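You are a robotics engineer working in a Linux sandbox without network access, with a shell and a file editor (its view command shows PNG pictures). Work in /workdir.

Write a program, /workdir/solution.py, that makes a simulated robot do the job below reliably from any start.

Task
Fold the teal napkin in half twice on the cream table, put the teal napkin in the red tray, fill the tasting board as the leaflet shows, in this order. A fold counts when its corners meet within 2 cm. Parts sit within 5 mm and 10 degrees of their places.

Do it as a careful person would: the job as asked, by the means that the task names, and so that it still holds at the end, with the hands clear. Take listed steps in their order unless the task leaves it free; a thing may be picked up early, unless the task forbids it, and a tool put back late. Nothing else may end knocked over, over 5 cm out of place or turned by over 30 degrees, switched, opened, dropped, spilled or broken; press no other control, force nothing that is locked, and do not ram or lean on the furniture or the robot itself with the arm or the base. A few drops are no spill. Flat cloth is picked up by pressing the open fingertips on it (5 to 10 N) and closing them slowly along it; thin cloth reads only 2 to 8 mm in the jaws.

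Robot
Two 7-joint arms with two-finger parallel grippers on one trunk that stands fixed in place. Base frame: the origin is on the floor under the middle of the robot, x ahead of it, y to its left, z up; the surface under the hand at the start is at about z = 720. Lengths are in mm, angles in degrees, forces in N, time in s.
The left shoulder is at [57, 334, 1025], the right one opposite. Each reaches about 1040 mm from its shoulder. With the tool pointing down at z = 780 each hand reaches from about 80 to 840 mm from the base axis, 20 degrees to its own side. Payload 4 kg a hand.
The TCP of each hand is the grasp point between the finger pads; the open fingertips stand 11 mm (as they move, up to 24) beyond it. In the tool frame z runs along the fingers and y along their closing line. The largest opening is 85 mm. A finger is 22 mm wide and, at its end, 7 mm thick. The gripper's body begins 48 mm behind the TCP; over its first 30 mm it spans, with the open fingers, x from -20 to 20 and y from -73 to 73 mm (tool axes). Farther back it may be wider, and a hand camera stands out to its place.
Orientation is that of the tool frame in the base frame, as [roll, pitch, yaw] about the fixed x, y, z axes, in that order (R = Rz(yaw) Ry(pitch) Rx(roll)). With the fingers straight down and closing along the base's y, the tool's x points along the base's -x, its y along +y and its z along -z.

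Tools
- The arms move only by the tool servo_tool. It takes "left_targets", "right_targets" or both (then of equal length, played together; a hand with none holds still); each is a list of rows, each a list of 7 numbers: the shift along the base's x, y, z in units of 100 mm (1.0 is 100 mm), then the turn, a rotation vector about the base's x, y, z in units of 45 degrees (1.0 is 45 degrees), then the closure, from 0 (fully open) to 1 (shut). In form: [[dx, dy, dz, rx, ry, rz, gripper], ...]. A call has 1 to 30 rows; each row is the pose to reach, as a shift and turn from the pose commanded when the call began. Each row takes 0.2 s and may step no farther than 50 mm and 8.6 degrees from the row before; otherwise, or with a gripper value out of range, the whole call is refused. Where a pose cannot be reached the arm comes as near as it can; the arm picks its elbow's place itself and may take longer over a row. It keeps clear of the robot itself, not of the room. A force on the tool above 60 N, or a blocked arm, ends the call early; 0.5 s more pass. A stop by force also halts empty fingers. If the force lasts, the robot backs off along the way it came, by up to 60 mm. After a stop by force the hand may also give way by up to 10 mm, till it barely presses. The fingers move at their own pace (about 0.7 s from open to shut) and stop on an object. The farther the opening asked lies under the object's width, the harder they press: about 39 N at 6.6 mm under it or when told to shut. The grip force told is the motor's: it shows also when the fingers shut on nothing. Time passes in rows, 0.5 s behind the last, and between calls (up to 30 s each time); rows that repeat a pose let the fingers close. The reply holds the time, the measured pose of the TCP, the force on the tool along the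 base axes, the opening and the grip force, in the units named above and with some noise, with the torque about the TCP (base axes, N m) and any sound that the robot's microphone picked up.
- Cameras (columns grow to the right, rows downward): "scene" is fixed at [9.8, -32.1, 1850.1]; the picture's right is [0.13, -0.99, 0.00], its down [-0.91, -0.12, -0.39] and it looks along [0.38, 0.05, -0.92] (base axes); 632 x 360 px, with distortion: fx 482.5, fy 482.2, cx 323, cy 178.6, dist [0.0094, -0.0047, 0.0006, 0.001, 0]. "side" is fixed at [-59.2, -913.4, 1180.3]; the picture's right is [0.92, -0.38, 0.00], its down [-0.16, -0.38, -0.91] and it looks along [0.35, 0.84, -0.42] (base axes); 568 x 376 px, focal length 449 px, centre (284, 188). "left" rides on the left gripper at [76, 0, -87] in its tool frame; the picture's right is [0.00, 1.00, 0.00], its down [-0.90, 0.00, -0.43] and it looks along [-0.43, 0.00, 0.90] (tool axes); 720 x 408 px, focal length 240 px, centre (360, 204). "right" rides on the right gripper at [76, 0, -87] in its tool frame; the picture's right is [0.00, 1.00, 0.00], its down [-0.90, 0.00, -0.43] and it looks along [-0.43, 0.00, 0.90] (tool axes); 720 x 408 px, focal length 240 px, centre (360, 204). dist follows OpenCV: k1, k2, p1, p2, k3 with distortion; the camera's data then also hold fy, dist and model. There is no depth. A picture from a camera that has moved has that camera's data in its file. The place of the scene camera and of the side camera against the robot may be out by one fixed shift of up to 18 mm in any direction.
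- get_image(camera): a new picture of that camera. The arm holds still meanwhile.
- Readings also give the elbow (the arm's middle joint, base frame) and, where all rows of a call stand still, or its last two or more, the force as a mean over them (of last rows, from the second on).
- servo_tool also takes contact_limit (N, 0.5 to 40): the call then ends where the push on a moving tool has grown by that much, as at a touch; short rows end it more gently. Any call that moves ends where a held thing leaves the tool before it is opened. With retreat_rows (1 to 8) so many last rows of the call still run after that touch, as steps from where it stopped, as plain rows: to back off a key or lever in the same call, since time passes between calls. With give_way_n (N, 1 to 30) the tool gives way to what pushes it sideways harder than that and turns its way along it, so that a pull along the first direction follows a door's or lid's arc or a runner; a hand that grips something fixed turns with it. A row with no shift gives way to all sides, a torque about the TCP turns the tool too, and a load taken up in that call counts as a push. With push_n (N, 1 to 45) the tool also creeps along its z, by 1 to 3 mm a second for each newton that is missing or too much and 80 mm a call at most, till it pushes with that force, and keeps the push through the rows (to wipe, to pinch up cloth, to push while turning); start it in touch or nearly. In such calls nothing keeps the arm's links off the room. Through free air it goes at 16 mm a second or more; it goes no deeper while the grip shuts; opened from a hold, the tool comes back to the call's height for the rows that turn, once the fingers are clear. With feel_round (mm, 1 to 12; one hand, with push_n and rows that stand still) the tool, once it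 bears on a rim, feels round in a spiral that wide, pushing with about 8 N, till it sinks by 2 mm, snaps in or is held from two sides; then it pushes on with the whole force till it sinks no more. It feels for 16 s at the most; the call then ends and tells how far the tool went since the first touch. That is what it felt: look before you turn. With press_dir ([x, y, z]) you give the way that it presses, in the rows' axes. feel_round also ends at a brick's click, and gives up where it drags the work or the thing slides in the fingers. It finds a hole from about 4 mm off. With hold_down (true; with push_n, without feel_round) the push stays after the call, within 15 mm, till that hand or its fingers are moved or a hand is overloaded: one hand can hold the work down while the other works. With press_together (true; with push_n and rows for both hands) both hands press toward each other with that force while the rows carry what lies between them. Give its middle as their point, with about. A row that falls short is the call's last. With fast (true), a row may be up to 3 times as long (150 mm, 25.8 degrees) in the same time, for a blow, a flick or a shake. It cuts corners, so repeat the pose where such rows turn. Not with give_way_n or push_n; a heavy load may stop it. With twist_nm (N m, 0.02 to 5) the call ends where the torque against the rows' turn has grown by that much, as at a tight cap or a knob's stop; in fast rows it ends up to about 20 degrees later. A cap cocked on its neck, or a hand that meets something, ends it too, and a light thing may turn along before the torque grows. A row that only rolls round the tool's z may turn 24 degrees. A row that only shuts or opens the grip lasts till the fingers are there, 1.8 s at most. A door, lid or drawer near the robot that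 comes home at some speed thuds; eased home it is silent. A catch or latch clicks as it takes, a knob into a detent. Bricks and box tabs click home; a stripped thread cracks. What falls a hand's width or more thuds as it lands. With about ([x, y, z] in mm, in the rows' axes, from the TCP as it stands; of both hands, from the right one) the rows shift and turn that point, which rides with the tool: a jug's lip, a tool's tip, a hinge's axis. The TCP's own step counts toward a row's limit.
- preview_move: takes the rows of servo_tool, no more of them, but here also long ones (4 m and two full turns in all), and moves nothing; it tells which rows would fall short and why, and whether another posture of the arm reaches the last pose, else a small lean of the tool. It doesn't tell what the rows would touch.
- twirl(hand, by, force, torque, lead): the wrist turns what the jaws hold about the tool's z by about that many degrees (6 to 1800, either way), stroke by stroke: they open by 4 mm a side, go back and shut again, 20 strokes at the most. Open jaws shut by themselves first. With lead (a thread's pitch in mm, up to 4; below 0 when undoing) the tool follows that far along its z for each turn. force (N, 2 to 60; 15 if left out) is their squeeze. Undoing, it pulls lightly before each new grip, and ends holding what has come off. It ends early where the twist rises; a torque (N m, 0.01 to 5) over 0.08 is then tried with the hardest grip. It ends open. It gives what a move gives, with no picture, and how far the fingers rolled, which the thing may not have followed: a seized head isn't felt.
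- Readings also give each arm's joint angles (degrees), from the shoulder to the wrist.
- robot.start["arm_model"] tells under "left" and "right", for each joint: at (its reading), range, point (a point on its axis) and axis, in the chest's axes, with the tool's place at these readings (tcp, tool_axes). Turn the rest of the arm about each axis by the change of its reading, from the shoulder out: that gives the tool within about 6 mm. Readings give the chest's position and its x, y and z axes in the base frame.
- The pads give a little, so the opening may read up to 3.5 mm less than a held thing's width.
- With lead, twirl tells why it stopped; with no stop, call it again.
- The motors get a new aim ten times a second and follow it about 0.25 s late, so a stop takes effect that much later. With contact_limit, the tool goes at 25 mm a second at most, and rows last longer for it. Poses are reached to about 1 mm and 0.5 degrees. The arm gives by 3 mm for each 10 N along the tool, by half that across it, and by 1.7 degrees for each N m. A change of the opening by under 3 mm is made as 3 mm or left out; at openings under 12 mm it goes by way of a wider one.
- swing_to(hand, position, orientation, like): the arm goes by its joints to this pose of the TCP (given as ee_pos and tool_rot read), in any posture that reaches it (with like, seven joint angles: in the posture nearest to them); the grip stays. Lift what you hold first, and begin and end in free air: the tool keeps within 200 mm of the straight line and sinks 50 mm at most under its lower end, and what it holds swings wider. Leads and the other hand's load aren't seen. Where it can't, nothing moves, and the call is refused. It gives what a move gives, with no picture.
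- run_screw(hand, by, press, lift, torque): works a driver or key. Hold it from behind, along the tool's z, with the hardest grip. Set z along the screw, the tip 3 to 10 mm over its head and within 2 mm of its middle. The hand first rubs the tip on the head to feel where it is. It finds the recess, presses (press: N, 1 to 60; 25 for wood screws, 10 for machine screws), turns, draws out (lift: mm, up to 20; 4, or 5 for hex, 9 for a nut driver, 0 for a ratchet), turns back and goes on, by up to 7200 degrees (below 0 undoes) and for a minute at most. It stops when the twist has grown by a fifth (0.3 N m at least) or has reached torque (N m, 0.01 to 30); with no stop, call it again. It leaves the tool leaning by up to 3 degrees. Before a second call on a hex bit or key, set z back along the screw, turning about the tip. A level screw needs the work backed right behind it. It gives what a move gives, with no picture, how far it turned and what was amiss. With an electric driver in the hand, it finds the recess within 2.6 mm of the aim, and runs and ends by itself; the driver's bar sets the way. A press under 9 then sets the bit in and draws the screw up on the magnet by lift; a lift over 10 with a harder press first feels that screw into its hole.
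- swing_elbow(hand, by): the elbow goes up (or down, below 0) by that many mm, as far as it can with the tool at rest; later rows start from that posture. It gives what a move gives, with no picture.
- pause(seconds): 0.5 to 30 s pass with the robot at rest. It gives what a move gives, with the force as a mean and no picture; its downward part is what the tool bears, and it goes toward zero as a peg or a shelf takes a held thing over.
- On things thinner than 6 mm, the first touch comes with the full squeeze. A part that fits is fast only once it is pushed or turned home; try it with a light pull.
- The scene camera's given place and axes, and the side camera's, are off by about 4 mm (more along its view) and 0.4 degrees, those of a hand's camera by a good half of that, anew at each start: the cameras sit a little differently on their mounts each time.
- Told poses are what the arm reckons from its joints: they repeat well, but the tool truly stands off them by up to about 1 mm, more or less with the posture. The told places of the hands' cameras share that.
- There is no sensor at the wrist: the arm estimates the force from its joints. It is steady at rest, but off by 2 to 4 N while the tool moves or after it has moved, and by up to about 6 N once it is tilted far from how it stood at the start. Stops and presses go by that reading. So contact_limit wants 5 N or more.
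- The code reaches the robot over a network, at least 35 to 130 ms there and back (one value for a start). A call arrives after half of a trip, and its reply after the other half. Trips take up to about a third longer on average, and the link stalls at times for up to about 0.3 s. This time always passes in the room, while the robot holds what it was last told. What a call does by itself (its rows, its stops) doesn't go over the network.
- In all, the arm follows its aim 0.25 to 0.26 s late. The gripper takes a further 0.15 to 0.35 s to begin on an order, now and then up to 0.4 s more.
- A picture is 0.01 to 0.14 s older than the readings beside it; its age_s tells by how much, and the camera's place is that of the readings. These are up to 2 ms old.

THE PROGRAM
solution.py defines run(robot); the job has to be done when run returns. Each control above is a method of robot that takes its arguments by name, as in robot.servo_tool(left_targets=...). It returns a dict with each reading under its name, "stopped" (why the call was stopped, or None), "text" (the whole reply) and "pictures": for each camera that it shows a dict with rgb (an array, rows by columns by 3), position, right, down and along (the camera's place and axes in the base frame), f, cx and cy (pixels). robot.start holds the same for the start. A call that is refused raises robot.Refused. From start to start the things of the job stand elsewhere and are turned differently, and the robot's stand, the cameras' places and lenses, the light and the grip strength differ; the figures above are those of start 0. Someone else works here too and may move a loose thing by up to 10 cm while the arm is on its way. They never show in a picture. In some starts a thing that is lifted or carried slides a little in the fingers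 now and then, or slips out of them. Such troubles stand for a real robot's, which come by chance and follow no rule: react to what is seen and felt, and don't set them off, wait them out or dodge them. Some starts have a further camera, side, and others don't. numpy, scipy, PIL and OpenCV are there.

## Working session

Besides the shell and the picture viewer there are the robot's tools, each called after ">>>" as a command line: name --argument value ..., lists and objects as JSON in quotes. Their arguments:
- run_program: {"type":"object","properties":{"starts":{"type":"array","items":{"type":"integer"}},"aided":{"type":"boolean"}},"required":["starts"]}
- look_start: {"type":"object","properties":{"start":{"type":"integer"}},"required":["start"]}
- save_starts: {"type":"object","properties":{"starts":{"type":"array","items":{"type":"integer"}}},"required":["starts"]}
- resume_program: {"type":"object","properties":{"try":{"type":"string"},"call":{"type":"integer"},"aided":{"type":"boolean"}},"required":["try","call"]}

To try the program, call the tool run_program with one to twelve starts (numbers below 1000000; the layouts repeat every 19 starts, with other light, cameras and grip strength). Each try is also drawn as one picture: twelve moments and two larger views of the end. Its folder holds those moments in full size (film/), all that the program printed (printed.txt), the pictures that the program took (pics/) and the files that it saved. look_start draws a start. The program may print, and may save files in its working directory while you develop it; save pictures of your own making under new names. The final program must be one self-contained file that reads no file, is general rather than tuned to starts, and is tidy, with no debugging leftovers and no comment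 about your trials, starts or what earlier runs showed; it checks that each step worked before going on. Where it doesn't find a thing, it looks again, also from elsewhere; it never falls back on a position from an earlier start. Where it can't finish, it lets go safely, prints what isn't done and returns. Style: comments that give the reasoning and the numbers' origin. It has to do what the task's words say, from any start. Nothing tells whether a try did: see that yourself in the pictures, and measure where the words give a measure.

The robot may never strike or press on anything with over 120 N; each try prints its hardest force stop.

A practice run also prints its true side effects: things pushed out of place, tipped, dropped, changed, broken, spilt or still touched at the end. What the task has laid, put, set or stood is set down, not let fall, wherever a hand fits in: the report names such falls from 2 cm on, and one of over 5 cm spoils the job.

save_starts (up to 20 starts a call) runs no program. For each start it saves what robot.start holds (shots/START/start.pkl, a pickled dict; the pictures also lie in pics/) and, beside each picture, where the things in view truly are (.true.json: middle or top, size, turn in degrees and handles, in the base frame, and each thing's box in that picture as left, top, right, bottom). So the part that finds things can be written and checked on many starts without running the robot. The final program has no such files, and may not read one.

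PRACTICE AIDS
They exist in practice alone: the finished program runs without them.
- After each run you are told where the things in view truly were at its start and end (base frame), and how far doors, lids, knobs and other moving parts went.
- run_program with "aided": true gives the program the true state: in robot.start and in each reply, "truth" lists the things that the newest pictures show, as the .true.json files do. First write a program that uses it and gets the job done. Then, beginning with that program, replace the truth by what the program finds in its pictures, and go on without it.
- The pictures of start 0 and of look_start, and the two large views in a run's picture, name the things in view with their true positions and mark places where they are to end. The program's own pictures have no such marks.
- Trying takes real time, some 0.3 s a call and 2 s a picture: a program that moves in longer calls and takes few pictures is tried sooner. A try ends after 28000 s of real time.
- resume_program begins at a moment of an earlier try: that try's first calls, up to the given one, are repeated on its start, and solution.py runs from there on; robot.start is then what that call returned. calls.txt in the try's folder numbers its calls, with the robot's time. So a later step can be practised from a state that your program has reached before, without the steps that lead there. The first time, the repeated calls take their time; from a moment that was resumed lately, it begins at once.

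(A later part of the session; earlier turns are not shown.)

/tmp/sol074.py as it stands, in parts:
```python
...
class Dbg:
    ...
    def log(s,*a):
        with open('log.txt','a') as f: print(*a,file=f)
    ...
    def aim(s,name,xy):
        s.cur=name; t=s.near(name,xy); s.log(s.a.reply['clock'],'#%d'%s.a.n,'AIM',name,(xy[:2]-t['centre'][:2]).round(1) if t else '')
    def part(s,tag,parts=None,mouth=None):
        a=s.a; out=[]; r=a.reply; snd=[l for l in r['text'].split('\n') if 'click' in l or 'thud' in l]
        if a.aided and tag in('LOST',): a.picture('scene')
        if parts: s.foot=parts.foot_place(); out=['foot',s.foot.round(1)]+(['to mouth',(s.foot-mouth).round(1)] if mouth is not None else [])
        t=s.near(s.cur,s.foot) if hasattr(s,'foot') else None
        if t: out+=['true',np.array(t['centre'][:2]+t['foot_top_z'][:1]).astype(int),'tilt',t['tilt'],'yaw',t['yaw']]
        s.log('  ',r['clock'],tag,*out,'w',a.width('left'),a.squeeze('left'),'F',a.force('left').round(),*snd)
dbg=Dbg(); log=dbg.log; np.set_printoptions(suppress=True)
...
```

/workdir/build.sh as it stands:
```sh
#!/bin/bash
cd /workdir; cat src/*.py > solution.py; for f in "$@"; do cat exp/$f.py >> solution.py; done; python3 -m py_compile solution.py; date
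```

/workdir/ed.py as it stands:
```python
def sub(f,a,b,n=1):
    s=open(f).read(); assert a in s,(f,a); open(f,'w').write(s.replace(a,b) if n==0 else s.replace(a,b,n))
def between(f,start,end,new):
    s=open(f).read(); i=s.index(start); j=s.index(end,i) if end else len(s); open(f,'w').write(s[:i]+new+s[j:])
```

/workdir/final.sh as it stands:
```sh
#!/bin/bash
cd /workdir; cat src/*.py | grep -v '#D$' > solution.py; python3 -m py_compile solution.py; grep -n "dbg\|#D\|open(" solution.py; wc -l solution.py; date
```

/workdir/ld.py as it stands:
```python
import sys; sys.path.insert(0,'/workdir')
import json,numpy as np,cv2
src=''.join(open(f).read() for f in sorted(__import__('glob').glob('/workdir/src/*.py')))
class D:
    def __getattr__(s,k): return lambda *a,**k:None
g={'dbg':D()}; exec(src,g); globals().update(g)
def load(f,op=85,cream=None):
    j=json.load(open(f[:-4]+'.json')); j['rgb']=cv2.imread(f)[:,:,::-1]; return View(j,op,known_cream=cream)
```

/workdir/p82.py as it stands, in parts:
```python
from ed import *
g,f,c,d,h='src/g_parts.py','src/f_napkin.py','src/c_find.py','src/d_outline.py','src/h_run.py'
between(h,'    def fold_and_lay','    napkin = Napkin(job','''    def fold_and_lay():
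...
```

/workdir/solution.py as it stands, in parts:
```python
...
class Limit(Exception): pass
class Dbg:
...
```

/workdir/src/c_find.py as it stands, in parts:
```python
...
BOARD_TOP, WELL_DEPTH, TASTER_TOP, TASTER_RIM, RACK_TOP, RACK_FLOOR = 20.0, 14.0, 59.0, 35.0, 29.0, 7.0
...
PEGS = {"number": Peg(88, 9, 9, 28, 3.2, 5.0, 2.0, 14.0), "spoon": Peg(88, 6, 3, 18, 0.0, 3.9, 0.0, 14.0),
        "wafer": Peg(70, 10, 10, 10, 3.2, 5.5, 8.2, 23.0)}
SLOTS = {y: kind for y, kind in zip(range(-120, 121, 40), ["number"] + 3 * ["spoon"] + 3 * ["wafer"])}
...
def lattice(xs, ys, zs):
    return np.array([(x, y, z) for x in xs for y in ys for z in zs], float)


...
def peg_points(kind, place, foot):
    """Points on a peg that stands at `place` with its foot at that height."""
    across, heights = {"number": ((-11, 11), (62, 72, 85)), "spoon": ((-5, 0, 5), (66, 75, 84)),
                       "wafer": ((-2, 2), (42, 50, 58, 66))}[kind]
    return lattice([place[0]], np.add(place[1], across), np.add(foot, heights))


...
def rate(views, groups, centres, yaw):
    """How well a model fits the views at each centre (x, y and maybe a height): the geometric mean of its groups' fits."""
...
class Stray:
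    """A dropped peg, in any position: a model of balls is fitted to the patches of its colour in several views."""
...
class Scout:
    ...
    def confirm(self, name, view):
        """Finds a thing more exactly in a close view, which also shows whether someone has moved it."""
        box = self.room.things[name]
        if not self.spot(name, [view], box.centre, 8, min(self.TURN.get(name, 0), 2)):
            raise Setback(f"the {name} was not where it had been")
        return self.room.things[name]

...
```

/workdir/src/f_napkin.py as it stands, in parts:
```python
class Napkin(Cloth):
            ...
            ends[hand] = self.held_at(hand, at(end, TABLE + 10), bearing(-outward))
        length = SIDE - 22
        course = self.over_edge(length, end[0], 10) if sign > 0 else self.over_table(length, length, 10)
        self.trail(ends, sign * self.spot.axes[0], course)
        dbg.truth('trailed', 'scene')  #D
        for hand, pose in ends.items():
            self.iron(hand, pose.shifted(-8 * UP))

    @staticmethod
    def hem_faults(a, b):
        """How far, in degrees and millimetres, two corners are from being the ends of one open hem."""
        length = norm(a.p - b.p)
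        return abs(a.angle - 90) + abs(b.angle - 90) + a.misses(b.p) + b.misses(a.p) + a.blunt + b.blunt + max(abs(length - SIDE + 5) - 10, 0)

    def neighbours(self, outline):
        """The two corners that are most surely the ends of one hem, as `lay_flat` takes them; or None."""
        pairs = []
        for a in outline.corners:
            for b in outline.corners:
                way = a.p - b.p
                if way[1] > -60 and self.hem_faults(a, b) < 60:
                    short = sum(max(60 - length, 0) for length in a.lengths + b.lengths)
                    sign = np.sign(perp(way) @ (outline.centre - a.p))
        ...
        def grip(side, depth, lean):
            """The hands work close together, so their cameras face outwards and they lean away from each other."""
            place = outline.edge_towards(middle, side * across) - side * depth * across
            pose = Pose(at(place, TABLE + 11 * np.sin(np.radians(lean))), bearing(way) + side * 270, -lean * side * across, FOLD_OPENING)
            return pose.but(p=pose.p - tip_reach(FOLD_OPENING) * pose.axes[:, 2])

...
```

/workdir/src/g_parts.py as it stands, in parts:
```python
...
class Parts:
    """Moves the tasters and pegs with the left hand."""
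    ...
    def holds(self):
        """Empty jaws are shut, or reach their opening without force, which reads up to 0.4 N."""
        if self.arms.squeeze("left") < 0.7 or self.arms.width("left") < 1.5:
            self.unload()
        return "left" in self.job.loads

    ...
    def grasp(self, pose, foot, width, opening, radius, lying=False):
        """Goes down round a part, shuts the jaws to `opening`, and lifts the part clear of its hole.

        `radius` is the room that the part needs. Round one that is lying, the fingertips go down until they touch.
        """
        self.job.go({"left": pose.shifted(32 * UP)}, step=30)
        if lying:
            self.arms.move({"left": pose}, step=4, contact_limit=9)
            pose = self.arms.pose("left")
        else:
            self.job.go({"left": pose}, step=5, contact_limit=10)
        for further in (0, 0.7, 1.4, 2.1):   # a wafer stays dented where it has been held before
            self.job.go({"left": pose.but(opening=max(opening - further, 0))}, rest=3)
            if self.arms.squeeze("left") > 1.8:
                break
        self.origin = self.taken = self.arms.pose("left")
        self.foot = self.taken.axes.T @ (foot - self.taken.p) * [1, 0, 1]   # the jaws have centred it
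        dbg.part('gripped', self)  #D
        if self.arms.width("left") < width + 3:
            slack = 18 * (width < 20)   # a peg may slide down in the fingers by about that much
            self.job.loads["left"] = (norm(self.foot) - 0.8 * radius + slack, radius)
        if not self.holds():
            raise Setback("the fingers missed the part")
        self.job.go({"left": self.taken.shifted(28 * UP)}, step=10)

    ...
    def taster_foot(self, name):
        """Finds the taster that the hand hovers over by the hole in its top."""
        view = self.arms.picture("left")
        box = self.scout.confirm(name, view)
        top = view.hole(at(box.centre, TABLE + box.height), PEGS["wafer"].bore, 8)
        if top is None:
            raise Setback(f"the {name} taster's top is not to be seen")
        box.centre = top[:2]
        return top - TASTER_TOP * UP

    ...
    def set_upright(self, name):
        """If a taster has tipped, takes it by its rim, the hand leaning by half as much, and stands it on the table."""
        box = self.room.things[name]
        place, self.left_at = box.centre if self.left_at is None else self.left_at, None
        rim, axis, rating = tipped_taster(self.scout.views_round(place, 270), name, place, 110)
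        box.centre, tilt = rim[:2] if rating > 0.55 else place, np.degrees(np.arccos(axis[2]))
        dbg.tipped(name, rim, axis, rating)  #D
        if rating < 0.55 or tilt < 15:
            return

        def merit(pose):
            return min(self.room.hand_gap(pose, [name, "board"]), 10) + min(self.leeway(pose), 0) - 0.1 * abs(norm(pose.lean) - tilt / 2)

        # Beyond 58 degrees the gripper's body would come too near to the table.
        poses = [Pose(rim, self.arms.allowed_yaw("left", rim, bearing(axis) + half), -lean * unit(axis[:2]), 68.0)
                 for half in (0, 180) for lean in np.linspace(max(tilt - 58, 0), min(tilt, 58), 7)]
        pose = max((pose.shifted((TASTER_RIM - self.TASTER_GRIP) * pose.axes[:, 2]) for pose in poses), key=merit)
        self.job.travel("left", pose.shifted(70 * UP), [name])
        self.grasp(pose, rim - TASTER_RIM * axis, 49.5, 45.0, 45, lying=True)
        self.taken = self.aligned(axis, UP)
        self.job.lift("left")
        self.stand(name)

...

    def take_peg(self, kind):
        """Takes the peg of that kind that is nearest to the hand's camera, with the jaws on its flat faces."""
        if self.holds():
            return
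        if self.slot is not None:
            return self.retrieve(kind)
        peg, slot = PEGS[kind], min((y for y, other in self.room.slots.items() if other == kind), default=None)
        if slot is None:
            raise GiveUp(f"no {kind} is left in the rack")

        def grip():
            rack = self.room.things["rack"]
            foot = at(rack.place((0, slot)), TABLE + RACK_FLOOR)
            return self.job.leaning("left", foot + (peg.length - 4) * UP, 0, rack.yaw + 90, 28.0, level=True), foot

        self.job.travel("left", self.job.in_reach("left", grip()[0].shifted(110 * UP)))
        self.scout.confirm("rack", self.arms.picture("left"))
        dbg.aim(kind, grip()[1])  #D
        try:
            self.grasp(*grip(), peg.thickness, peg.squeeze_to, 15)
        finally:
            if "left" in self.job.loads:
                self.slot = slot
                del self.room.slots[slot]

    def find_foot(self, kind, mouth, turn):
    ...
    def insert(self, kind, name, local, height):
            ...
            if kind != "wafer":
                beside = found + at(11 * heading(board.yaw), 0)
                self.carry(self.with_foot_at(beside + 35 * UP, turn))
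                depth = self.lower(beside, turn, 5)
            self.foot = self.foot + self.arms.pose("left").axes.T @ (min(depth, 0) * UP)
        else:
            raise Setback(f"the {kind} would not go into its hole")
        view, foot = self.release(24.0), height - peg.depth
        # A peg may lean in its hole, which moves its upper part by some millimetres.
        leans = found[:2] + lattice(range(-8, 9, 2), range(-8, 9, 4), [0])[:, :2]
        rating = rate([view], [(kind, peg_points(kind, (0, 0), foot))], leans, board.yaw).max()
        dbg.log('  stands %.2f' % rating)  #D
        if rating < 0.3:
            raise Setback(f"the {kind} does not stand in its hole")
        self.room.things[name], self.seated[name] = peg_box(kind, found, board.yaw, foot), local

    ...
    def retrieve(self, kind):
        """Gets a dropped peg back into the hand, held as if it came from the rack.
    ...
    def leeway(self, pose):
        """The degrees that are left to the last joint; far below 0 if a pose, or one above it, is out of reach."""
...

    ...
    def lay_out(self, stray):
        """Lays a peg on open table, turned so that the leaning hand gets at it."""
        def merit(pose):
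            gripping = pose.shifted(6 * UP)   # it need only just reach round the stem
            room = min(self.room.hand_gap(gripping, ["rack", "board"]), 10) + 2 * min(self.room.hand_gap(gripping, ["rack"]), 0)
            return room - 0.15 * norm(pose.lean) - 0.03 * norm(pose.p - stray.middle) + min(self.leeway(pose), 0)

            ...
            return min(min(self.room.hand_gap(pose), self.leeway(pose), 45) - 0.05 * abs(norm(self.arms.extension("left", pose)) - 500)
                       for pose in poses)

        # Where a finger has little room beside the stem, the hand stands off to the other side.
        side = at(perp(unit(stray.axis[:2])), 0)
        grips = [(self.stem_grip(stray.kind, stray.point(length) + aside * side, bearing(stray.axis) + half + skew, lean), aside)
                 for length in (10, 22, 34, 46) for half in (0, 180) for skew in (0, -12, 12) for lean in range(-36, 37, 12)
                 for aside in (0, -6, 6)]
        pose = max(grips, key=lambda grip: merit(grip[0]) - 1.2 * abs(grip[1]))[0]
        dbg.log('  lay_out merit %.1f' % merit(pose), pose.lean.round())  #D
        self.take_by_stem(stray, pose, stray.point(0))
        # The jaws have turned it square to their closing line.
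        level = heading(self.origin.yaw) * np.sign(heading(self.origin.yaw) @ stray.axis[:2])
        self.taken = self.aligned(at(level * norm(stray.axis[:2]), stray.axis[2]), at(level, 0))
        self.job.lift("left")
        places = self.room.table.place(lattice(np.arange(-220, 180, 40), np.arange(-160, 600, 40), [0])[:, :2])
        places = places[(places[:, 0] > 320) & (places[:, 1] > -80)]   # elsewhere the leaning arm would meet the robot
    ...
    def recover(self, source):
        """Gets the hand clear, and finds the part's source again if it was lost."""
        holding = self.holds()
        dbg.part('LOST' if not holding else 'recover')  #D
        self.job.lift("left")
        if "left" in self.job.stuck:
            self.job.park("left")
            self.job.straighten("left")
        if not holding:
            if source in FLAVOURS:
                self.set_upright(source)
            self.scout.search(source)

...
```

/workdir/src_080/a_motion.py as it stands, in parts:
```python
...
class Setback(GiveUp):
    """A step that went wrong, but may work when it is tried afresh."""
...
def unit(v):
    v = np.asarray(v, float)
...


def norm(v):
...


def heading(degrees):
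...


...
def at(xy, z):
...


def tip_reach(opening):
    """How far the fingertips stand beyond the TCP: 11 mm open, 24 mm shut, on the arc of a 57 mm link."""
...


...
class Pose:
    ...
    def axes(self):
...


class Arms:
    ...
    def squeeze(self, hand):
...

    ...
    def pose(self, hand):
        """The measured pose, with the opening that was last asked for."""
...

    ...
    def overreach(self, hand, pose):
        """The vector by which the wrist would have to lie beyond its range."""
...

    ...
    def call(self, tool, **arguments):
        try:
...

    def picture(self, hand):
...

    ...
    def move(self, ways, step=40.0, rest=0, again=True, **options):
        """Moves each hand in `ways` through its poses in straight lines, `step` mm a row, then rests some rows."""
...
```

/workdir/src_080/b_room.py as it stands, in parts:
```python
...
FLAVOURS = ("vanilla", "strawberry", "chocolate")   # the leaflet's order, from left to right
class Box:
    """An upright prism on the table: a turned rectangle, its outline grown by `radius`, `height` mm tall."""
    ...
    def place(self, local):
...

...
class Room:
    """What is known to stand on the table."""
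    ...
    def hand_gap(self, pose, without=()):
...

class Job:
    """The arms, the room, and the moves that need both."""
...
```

```bash
cd /workdir && cat > p83.py <<'EOF'
from ed import *
g,f,c,d,h='src/g_parts.py','src/f_napkin.py','src/c_find.py','src/d_outline.py','src/h_run.py'
sub(g,'''            if self.arms.squeeze("left") > 1.8:
                break
''','''            if self.arms.squeeze("left") > 1.6:
                break
            self.arms.move({"left": pose}, rest=2)   # the jaws cannot make so small a change, except from wider open
''')
sub(c,'5.5, 8.2, 23.0','5.5, 8.0, 23.0')
sub(g,'''        holding = self.holds()
        dbg.part('LOST' ''','''        self.arms.call("pause", seconds=1)   # after a slip the jaws may still be moving, which reads as a grip
        holding = self.holds()
        dbg.part('LOST' ''')
sub(g,'''            return min(self.room.hand_gap(pose, [name, "board"]), 10) + min(self.leeway(pose), 0) - 0.1 * abs(norm(pose.lean) - tilt / 2)''',
'''            reach = min(self.leeway(pose), 0) - norm(self.arms.overreach("left", pose))
            return min(self.room.hand_gap(pose, [name, "board"]), 10) + reach - 0.1 * abs(pose.lean @ unit(axis[:2]) + tilt / 2)''')
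sub(g,'np.linspace(max(tilt - 58, 0), min(tilt, 58), 7)','np.linspace(max(tilt - 58, -15), min(tilt, 58), 9)')
between(g,'''        if self.slot is not None:
            return self.retrieve''','''        if slot is None:''','''        peg, slot = PEGS[kind], self.slot
        if slot is None:
            slot = min((y for y, other in self.room.slots.items() if other == kind), default=None)
''')
sub(g,'''        self.scout.confirm("rack", self.arms.picture("left"))
        dbg.aim(kind, grip()[1])  #D''','''        view = self.arms.picture("left")
        # A peg that slipped just as it was lifted has fallen back into its slot.
        if self.slot is not None and self.standing(view, kind, grip()[1], RACK_FLOOR, self.room.things["rack"].yaw) < 0.6:
            return self.retrieve(kind)
        self.scout.confirm("rack", view)
        dbg.aim(kind, grip()[1])  #D''')
sub(g,'''                del self.room.slots[slot]
''','''                self.room.slots.pop(slot, None)
''')
sub(g,'''    def take_peg(self, kind):''','''    @staticmethod
    def standing(view, kind, place, foot, yaw):
        """Rates whether a peg stands at a place; it may lean in its hole, which moves its head by some millimetres."""
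        leans = place[:2] + lattice(range(-8, 9, 2), range(-8, 9, 4), [0])[:, :2]
        return rate([view], [(kind, peg_points(kind, (0, 0), foot))], leans, yaw).max()

    def take_peg(self, kind):''')
between(g,'''        # A peg may lean in its hole, which moves its upper''','''            raise Setback(f"the {kind} does not stand''','''        dbg.log('  stands %.2f' % self.standing(view, kind, found, foot, board.yaw))  #D
        if self.standing(view, kind, found, foot, board.yaw) < 0.3:
''')
EOF
python3 p83.py; grep -n "def take_peg" -A34 src/g_parts.py; grep -n "def stray" -A26 src/c_find.py; grep -n "def rack_pegs" -A8 src/b_room.py; sed -n 1,40p mock.py | cut -c1-200; grep -n "pause" mock.py m3.py
```

```text
243:    def take_peg(self, kind):
244-        """Takes the peg of that kind that is nearest to the hand's camera, with the jaws on its flat faces."""
245-        if self.holds():
246-            return
247-        peg, slot = PEGS[kind], self.slot
248-        if slot is None:
249-            slot = min((y for y, other in self.room.slots.items() if other == kind), default=None)
250-        if slot is None:
251-            raise GiveUp(f"no {kind} is left in the rack")
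252-
253-        def grip():
254-            rack = self.room.things["rack"]
255-            foot = at(rack.place((0, slot)), TABLE + RACK_FLOOR)
256-            return self.job.leaning("left", foot + (peg.length - 4) * UP, 0, rack.yaw + 90, 28.0, level=True), foot
257-
258-        self.job.travel("left", self.job.in_reach("left", grip()[0].shifted(110 * UP)))
259-        view = self.arms.picture("left")
260-        # A peg that slipped just as it was lifted has fallen back into its slot.
261-        if self.slot is not None and self.standing(view, kind, grip()[1], RACK_FLOOR, self.room.things["rack"].yaw) < 0.6:
262-            return self.retrieve(kind)
263-        self.scout.confirm("rack", view)
264-        dbg.aim(kind, grip()[1])  #D
265-        try:
266-            self.grasp(*grip(), peg.thickness, peg.squeeze_to, 15)
267-        finally:
268-            if "left" in self.job.loads:
269-                self.slot = slot
270-                self.room.slots.pop(slot, None)
271-
272-    def find_foot(self, kind, mouth, turn):
273-        """Holds the peg over bare table near a place, and measures where its end is, at the height taken for it."""
274-        places, free = self.bare_places()
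275-        background = places[np.argmax(np.minimum(free, 45) - 0.02 * np.linalg.norm(places - mouth[:2] - [100, 0], axis=1))]
276-        pose = self.with_foot_at(at(background, max(mouth[2] + 35, TABLE + 80)), turn)
277-        foot = pose.p + pose.axes @ self.foot
285:    def stray(self, kind, place, placed):
286-        """Finds a peg that was dropped near a place; `placed` lists the kinds and boxes of those that are in the board."""
287-        room, height = self.room, 290
288-        alike = [box.grown(6) for other, box in room.rack_pegs() + placed if (other == "spoon") == (kind == "spoon")]
289-        alike += [room.things["tray"]] + room.leaflet_steps() + [room.things["vanilla"].grown(-3)] * (kind != "spoon")
290-        warm = [room.things[name].grown(4) for name in ("board",) + FLAVOURS]
291-        for attempt in range(5):
292-            stray = Stray(self.views_round(place, height), kind, alike, warm, place, 0.55 * height)
293-            dbg.stray(stray, height)  #D
294-            if not stray.found:
295-                height = 440 + 30 * attempt
296-            elif height < 300 and norm(stray.middle[:2] - place) < 70:
297-                return stray
298-            else:
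299-                place, height = room.table.nearest(stray.middle), 290
300-        raise GiveUp(f"the dropped {kind} is not to be seen")
301-
302-    def survey(self):
303-        """Finds everything; gives the napkin's outline. The first views are from above the tallest things."""
304-        arms, room, views = self.arms, self.room, {hand: [] for hand in HANDS}
305-        self.job.straighten("left")
306-        for left, right in ((330, -400), (130, -230)):
307-            self.job.go({"left": Pose([400, left, 1050], 90), "right": Pose([450, right, 1050], -90)}, step=45)
308-            for hand in HANDS:
309-                views[hand].append(arms.picture(hand))
310-        everywhere = views["left"] + views["right"]
311-        room.table, rating = match(everywhere, room, "table", (580, -75), 180)
79:    def rack_pegs(self):
80-        rack = self.things["rack"]
81-        return [(kind, peg_box(kind, rack.place((0, y)), rack.yaw, RACK_FLOOR)) for y, kind in self.slots.items()]
82-
83-    def leaflet_steps(self):
84-        """The leaflet leans back, so it is taken as a flight of steps."""
85-        box = self.things["leaflet"]
86-        return [Box(box.place([box.size[0] * i / 16, 0]), box.yaw, box.size * [1 - i / 8, 1], box.height * (i + 1) / 8) for i in range(8)]
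87-
"""Kinematic stand-in for the robot: catches exceptions, refused rows, unreachable poses and hand collisions."""
import sys,pickle,inspect,os,numpy as np,cv2
from scipy.spatial.transform import Rotation as R
import solution as S, tr
class Refused(Exception): pass
class Mock:
    Refused=Refused
    def __init__(s,k):
        s.start=pickle.load(open(f'/workdir/shots/{k}/start.pkl','rb')); s.start['truth']=tr.truth(k); s.r={k:v for k,v in s.start.items() if k!='pictures'}
        s.r['text']=''; s.r['stopped']=None; s.poly=None; s.warn=set(); s.render=None
    def rot(s,h): return R.from_euler('xyz',s.r[h+'_tool_rot'],degrees=True)
    def put(s,h,p,q): s.r[h+'_ee_pos']=list(p); s.r[h+'_tool_rot']=list(q.as_euler('xyz',degrees=True))
    def swing_to(s,hand,position,orientation,like=None):
        s.put(hand,position,R.from_euler('xyz',orientation,degrees=True)); s.r[hand+'_joint angles']=like[:6]+[90 if hand=='left' else 116]; return dict(s.r)
    def pause(s,seconds): s.r['clock']+=seconds; return dict(s.r)
    def where(s): return '<'.join(f.function for f in inspect.stack(0)[2:12] if f.function not in('call','play','move','go','carry','run','<module>','servo_tool'))
    def servo_tool(s,left_targets=None,right_targets=None,**o):
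        T={h:t for h,t in(('left',left_targets),('right',right_targets)) if t}; base={h:(np.array(s.r[h+'_ee_pos']),s.rot(h)) for h in T}
        assert len({len(t) for t in T.values()})==1
        n=len(next(iter(T.values()))); assert 1<=n<=30
        for i in range(n):
            for h,t in T.items():
                p=base[h][0]+100*np.array(t[i][:3]); q=R.from_rotvec(45*np.array(t[i][3:6]),degrees=True)*base[h][1]
                k=3 if o.get('fast') else 1
                if np.linalg.norm(p-s.r[h+'_ee_pos'])>50*k or np.degrees((q*s.rot(h).inv()).magnitude())>8.6*k: raise Refused(f'row {i} too long {h} {p} {s.r[h+"_ee_pos"]}')
                s.put(h,p,q); w=getattr(s,'part',2) if h=='left' else 2; s.r[h+'_grip_width']=max(85*(1-t[i][6]),w); s.r[h+'_finger_force']=30*(85*(1-t[i][6])<w)
                if h=='left' and t[i][6]<0.02: s.part=2
                d=np.linalg.norm(p-310*q.as_matrix()[:,2]-S.Arms.SHOULDER[h])
                if not 265<d<731: s.note(f'REACH {h} {d:.0f}')
            a=S.dbg.a
            if a is not None:
                P={}
                for h in S.HANDS:
                    old=a.reply; a.reply=s.r; P[h]=a.pose(h); P[h].opening=s.r[h+'_grip_width']; a.reply=old
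                g=S.hands_gap(P['left'],P['right'])
                if g<6: s.note(f'HANDS {g:.0f}')
                if getattr(s,'room',None) and s.room.table:
                    for h in T:
                        g=s.room.hand_gap(P[h],[n for n,b in s.room.things.items() if n in S.FLAVOURS+('rack','tray') and b.distance(P[h].p[:2])<(12 if n=='tray' else 0) and not any(f.function in('pin
                        if g<2: s.note(f'ROOM {h} {g:.0f}')
mock.py:15:    def pause(s,seconds): s.r['clock']+=seconds; return dict(s.r)
```

```bash
cd /workdir && ./build.sh common e20; python3 m3.py 3801 | tail -4
cat > lo.py <<'EOF'
from ld import *
import time,types
class A(Arms):
    def __init__(s): s.yaw={'left':180.}
class Stop(Exception): pass
for gap,yaw in ((14,0),(10,0),(20,0),(40,0),(14,20)):
    room=Room(); room.table=Box((655,-50),0,(610,1290),0); room.things['board']=Box((480,275),0,(96,245),20); room.things['rack']=Box((669,179),5,(50,275),95); room.things['leaflet']=Box((833,371),0,(193,420),265)
    for n,y in zip(FLAVOURS,(88,8,-72)): room.things[n]=Box((472,275+y),0,(0,0),65,25)
    room.slots={}
    job=Job(A(),room); P=Parts(job,None)
    st=Stray.__new__(Stray); st.kind='spoon'; st.axis=at(heading(90+yaw),0); st.middle=np.array([528+gap,250,723.])
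    def tk(stray,pose,foot):
        tip=pose.p+tip_reach(pose.opening)*pose.axes[:,2]
        print(gap,yaw,'tip',(tip-st.middle).round(1),'yaw',round(pose.yaw),pose.lean.round(),'gap %.1f'%room.hand_gap(pose,['rack']),'%.1fs'%(time.time()-t)); raise Stop
    P.take_by_stem=tk; t=time.time()
    try: P.lay_out(st)
    except Stop: pass
EOF
python3 lo.py; grep -n "def hand_balls" -A18 src/*.py | cut -d- -f3- | cut -c1-170
```

```text
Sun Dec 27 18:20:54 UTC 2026
782 s: finished clearing the right hand
The job is done.
   edge 350 tray [ 736. -493.] -39 cleared [ 566. -593.]
   ['spot [ 525. -175.]']
14 0 tip [  6.  -10.   -4.5] yaw 90 [0. 0.] gap -0.5 0.8s
10 0 tip [ 6.   2.  -4.5] yaw 102 [-0.  0.] gap -5.4 0.8s
20 0 tip [  0.  -10.   -4.5] yaw 90 [0. 0.] gap -0.5 0.5s
40 0 tip [ 0.   2.  -4.5] yaw 90 [0. 0.] gap 13.4 0.8s
14 20 tip [  7.5 -20.7  -2.2] yaw 122 [-6. 10.] gap 0.8 0.8s
src/b_room.py:48:def hand_balls(pose):
    """Balls (centres, radii) that enclose a hand, with its camera and wrist."""
    half, reach = pose.opening / 2, tip_reach(pose.opening)
    balls = [(0, 0, z, 48) for z in (-100, -150, -200, -250, -310)]
    balls += [(76, 0, -87, 27), (55, 25, -195, 36), (55, -25, -195, 36), (-55, 0, -140, 25)]
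    for side in (1, -1):
        balls += [(x, side * (half + 3.5), reach - z, 5) for x in (-6, 6) for z in (5, 15, 25)]
        balls += [(0, side * (half + 12), reach - 45, 15), (0, side * (0.5 * half + 33), reach - 65, 17),
                  (0, side * (0.2 * half + 46), -68, 20)]
    balls = np.array(balls, float)
    return pose.p + balls[:, :3] @ pose.axes.T, balls[:, 3]


def hands_gap(one, other):
    (p, r), (q, s) = hand_balls(one), hand_balls(other)
    return float(np.min(np.linalg.norm(p[:, None] - q, axis=2) - r[:, None] - s))


class Room:
```

```bash
cd /workdir && python3 - <<'EOF'
from ed import *
g='src/g_parts.py'
sub(g,'2 * min(self.room.hand_gap(gripping, ["rack"]), 0)','2 * min(self.room.hand_gap(gripping, ["rack"]), 3)')
sub(g,'1.2 * abs(grip[1])','0.8 * abs(grip[1])')
EOF
python3 lo.py; rm -rf src_083; cp -r src src_083; ./final.sh; python3 unused.py; cp solution.py solution_083.py
cat > exp/e24.py <<'EOF'
run0=run
class Y(X):
    def call(s,tool,**k):
        if time.strftime("%H%M",time.gmtime())>="1929": raise Limit('practice time is over')
        return super().call(tool,**k)
Arms=Y
Dbg.now=lambda s:time.strftime("%H:%M:%S")
def _safe(f):
    def g(*a,**k):
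        try: return f(*a,**k)
        except Limit: raise
        except Exception as e: open('log.txt','a').write('DBGERR %r\n'%e)
    return g
for _n in ('truth','cloth','found','aim','part','stray','tipped'): setattr(Dbg,_n,_safe(getattr(Dbg,_n)))
EOF
./build.sh common e24; python3 m3.py 3802 | tail -4
```

```text
14 0 tip [  6.  -10.   -4.5] yaw 90 [0. 0.] gap -0.5 0.7s
10 0 tip [ 6.   2.  -4.5] yaw 102 [-0.  0.] gap -5.4 0.8s
20 0 tip [ 6.   2.  -4.5] yaw 90 [0. 0.] gap 5.5 0.6s
40 0 tip [ 0.   2.  -4.5] yaw 90 [0. 0.] gap 13.4 0.7s
14 20 tip [ 11.6 -31.9  -2.2] yaw 122 [-6. 10.] gap 4.9 0.8s
2534 solution.py
attrs set()
undefined set()
longest 162
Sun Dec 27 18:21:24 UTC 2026
745 s: finished clearing the right hand
The job is done.
   edge 350 tray [ 677. -361.] 10 cleared [ 567. -461.]
   ['spot [525. -65.]']
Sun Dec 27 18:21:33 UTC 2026
```

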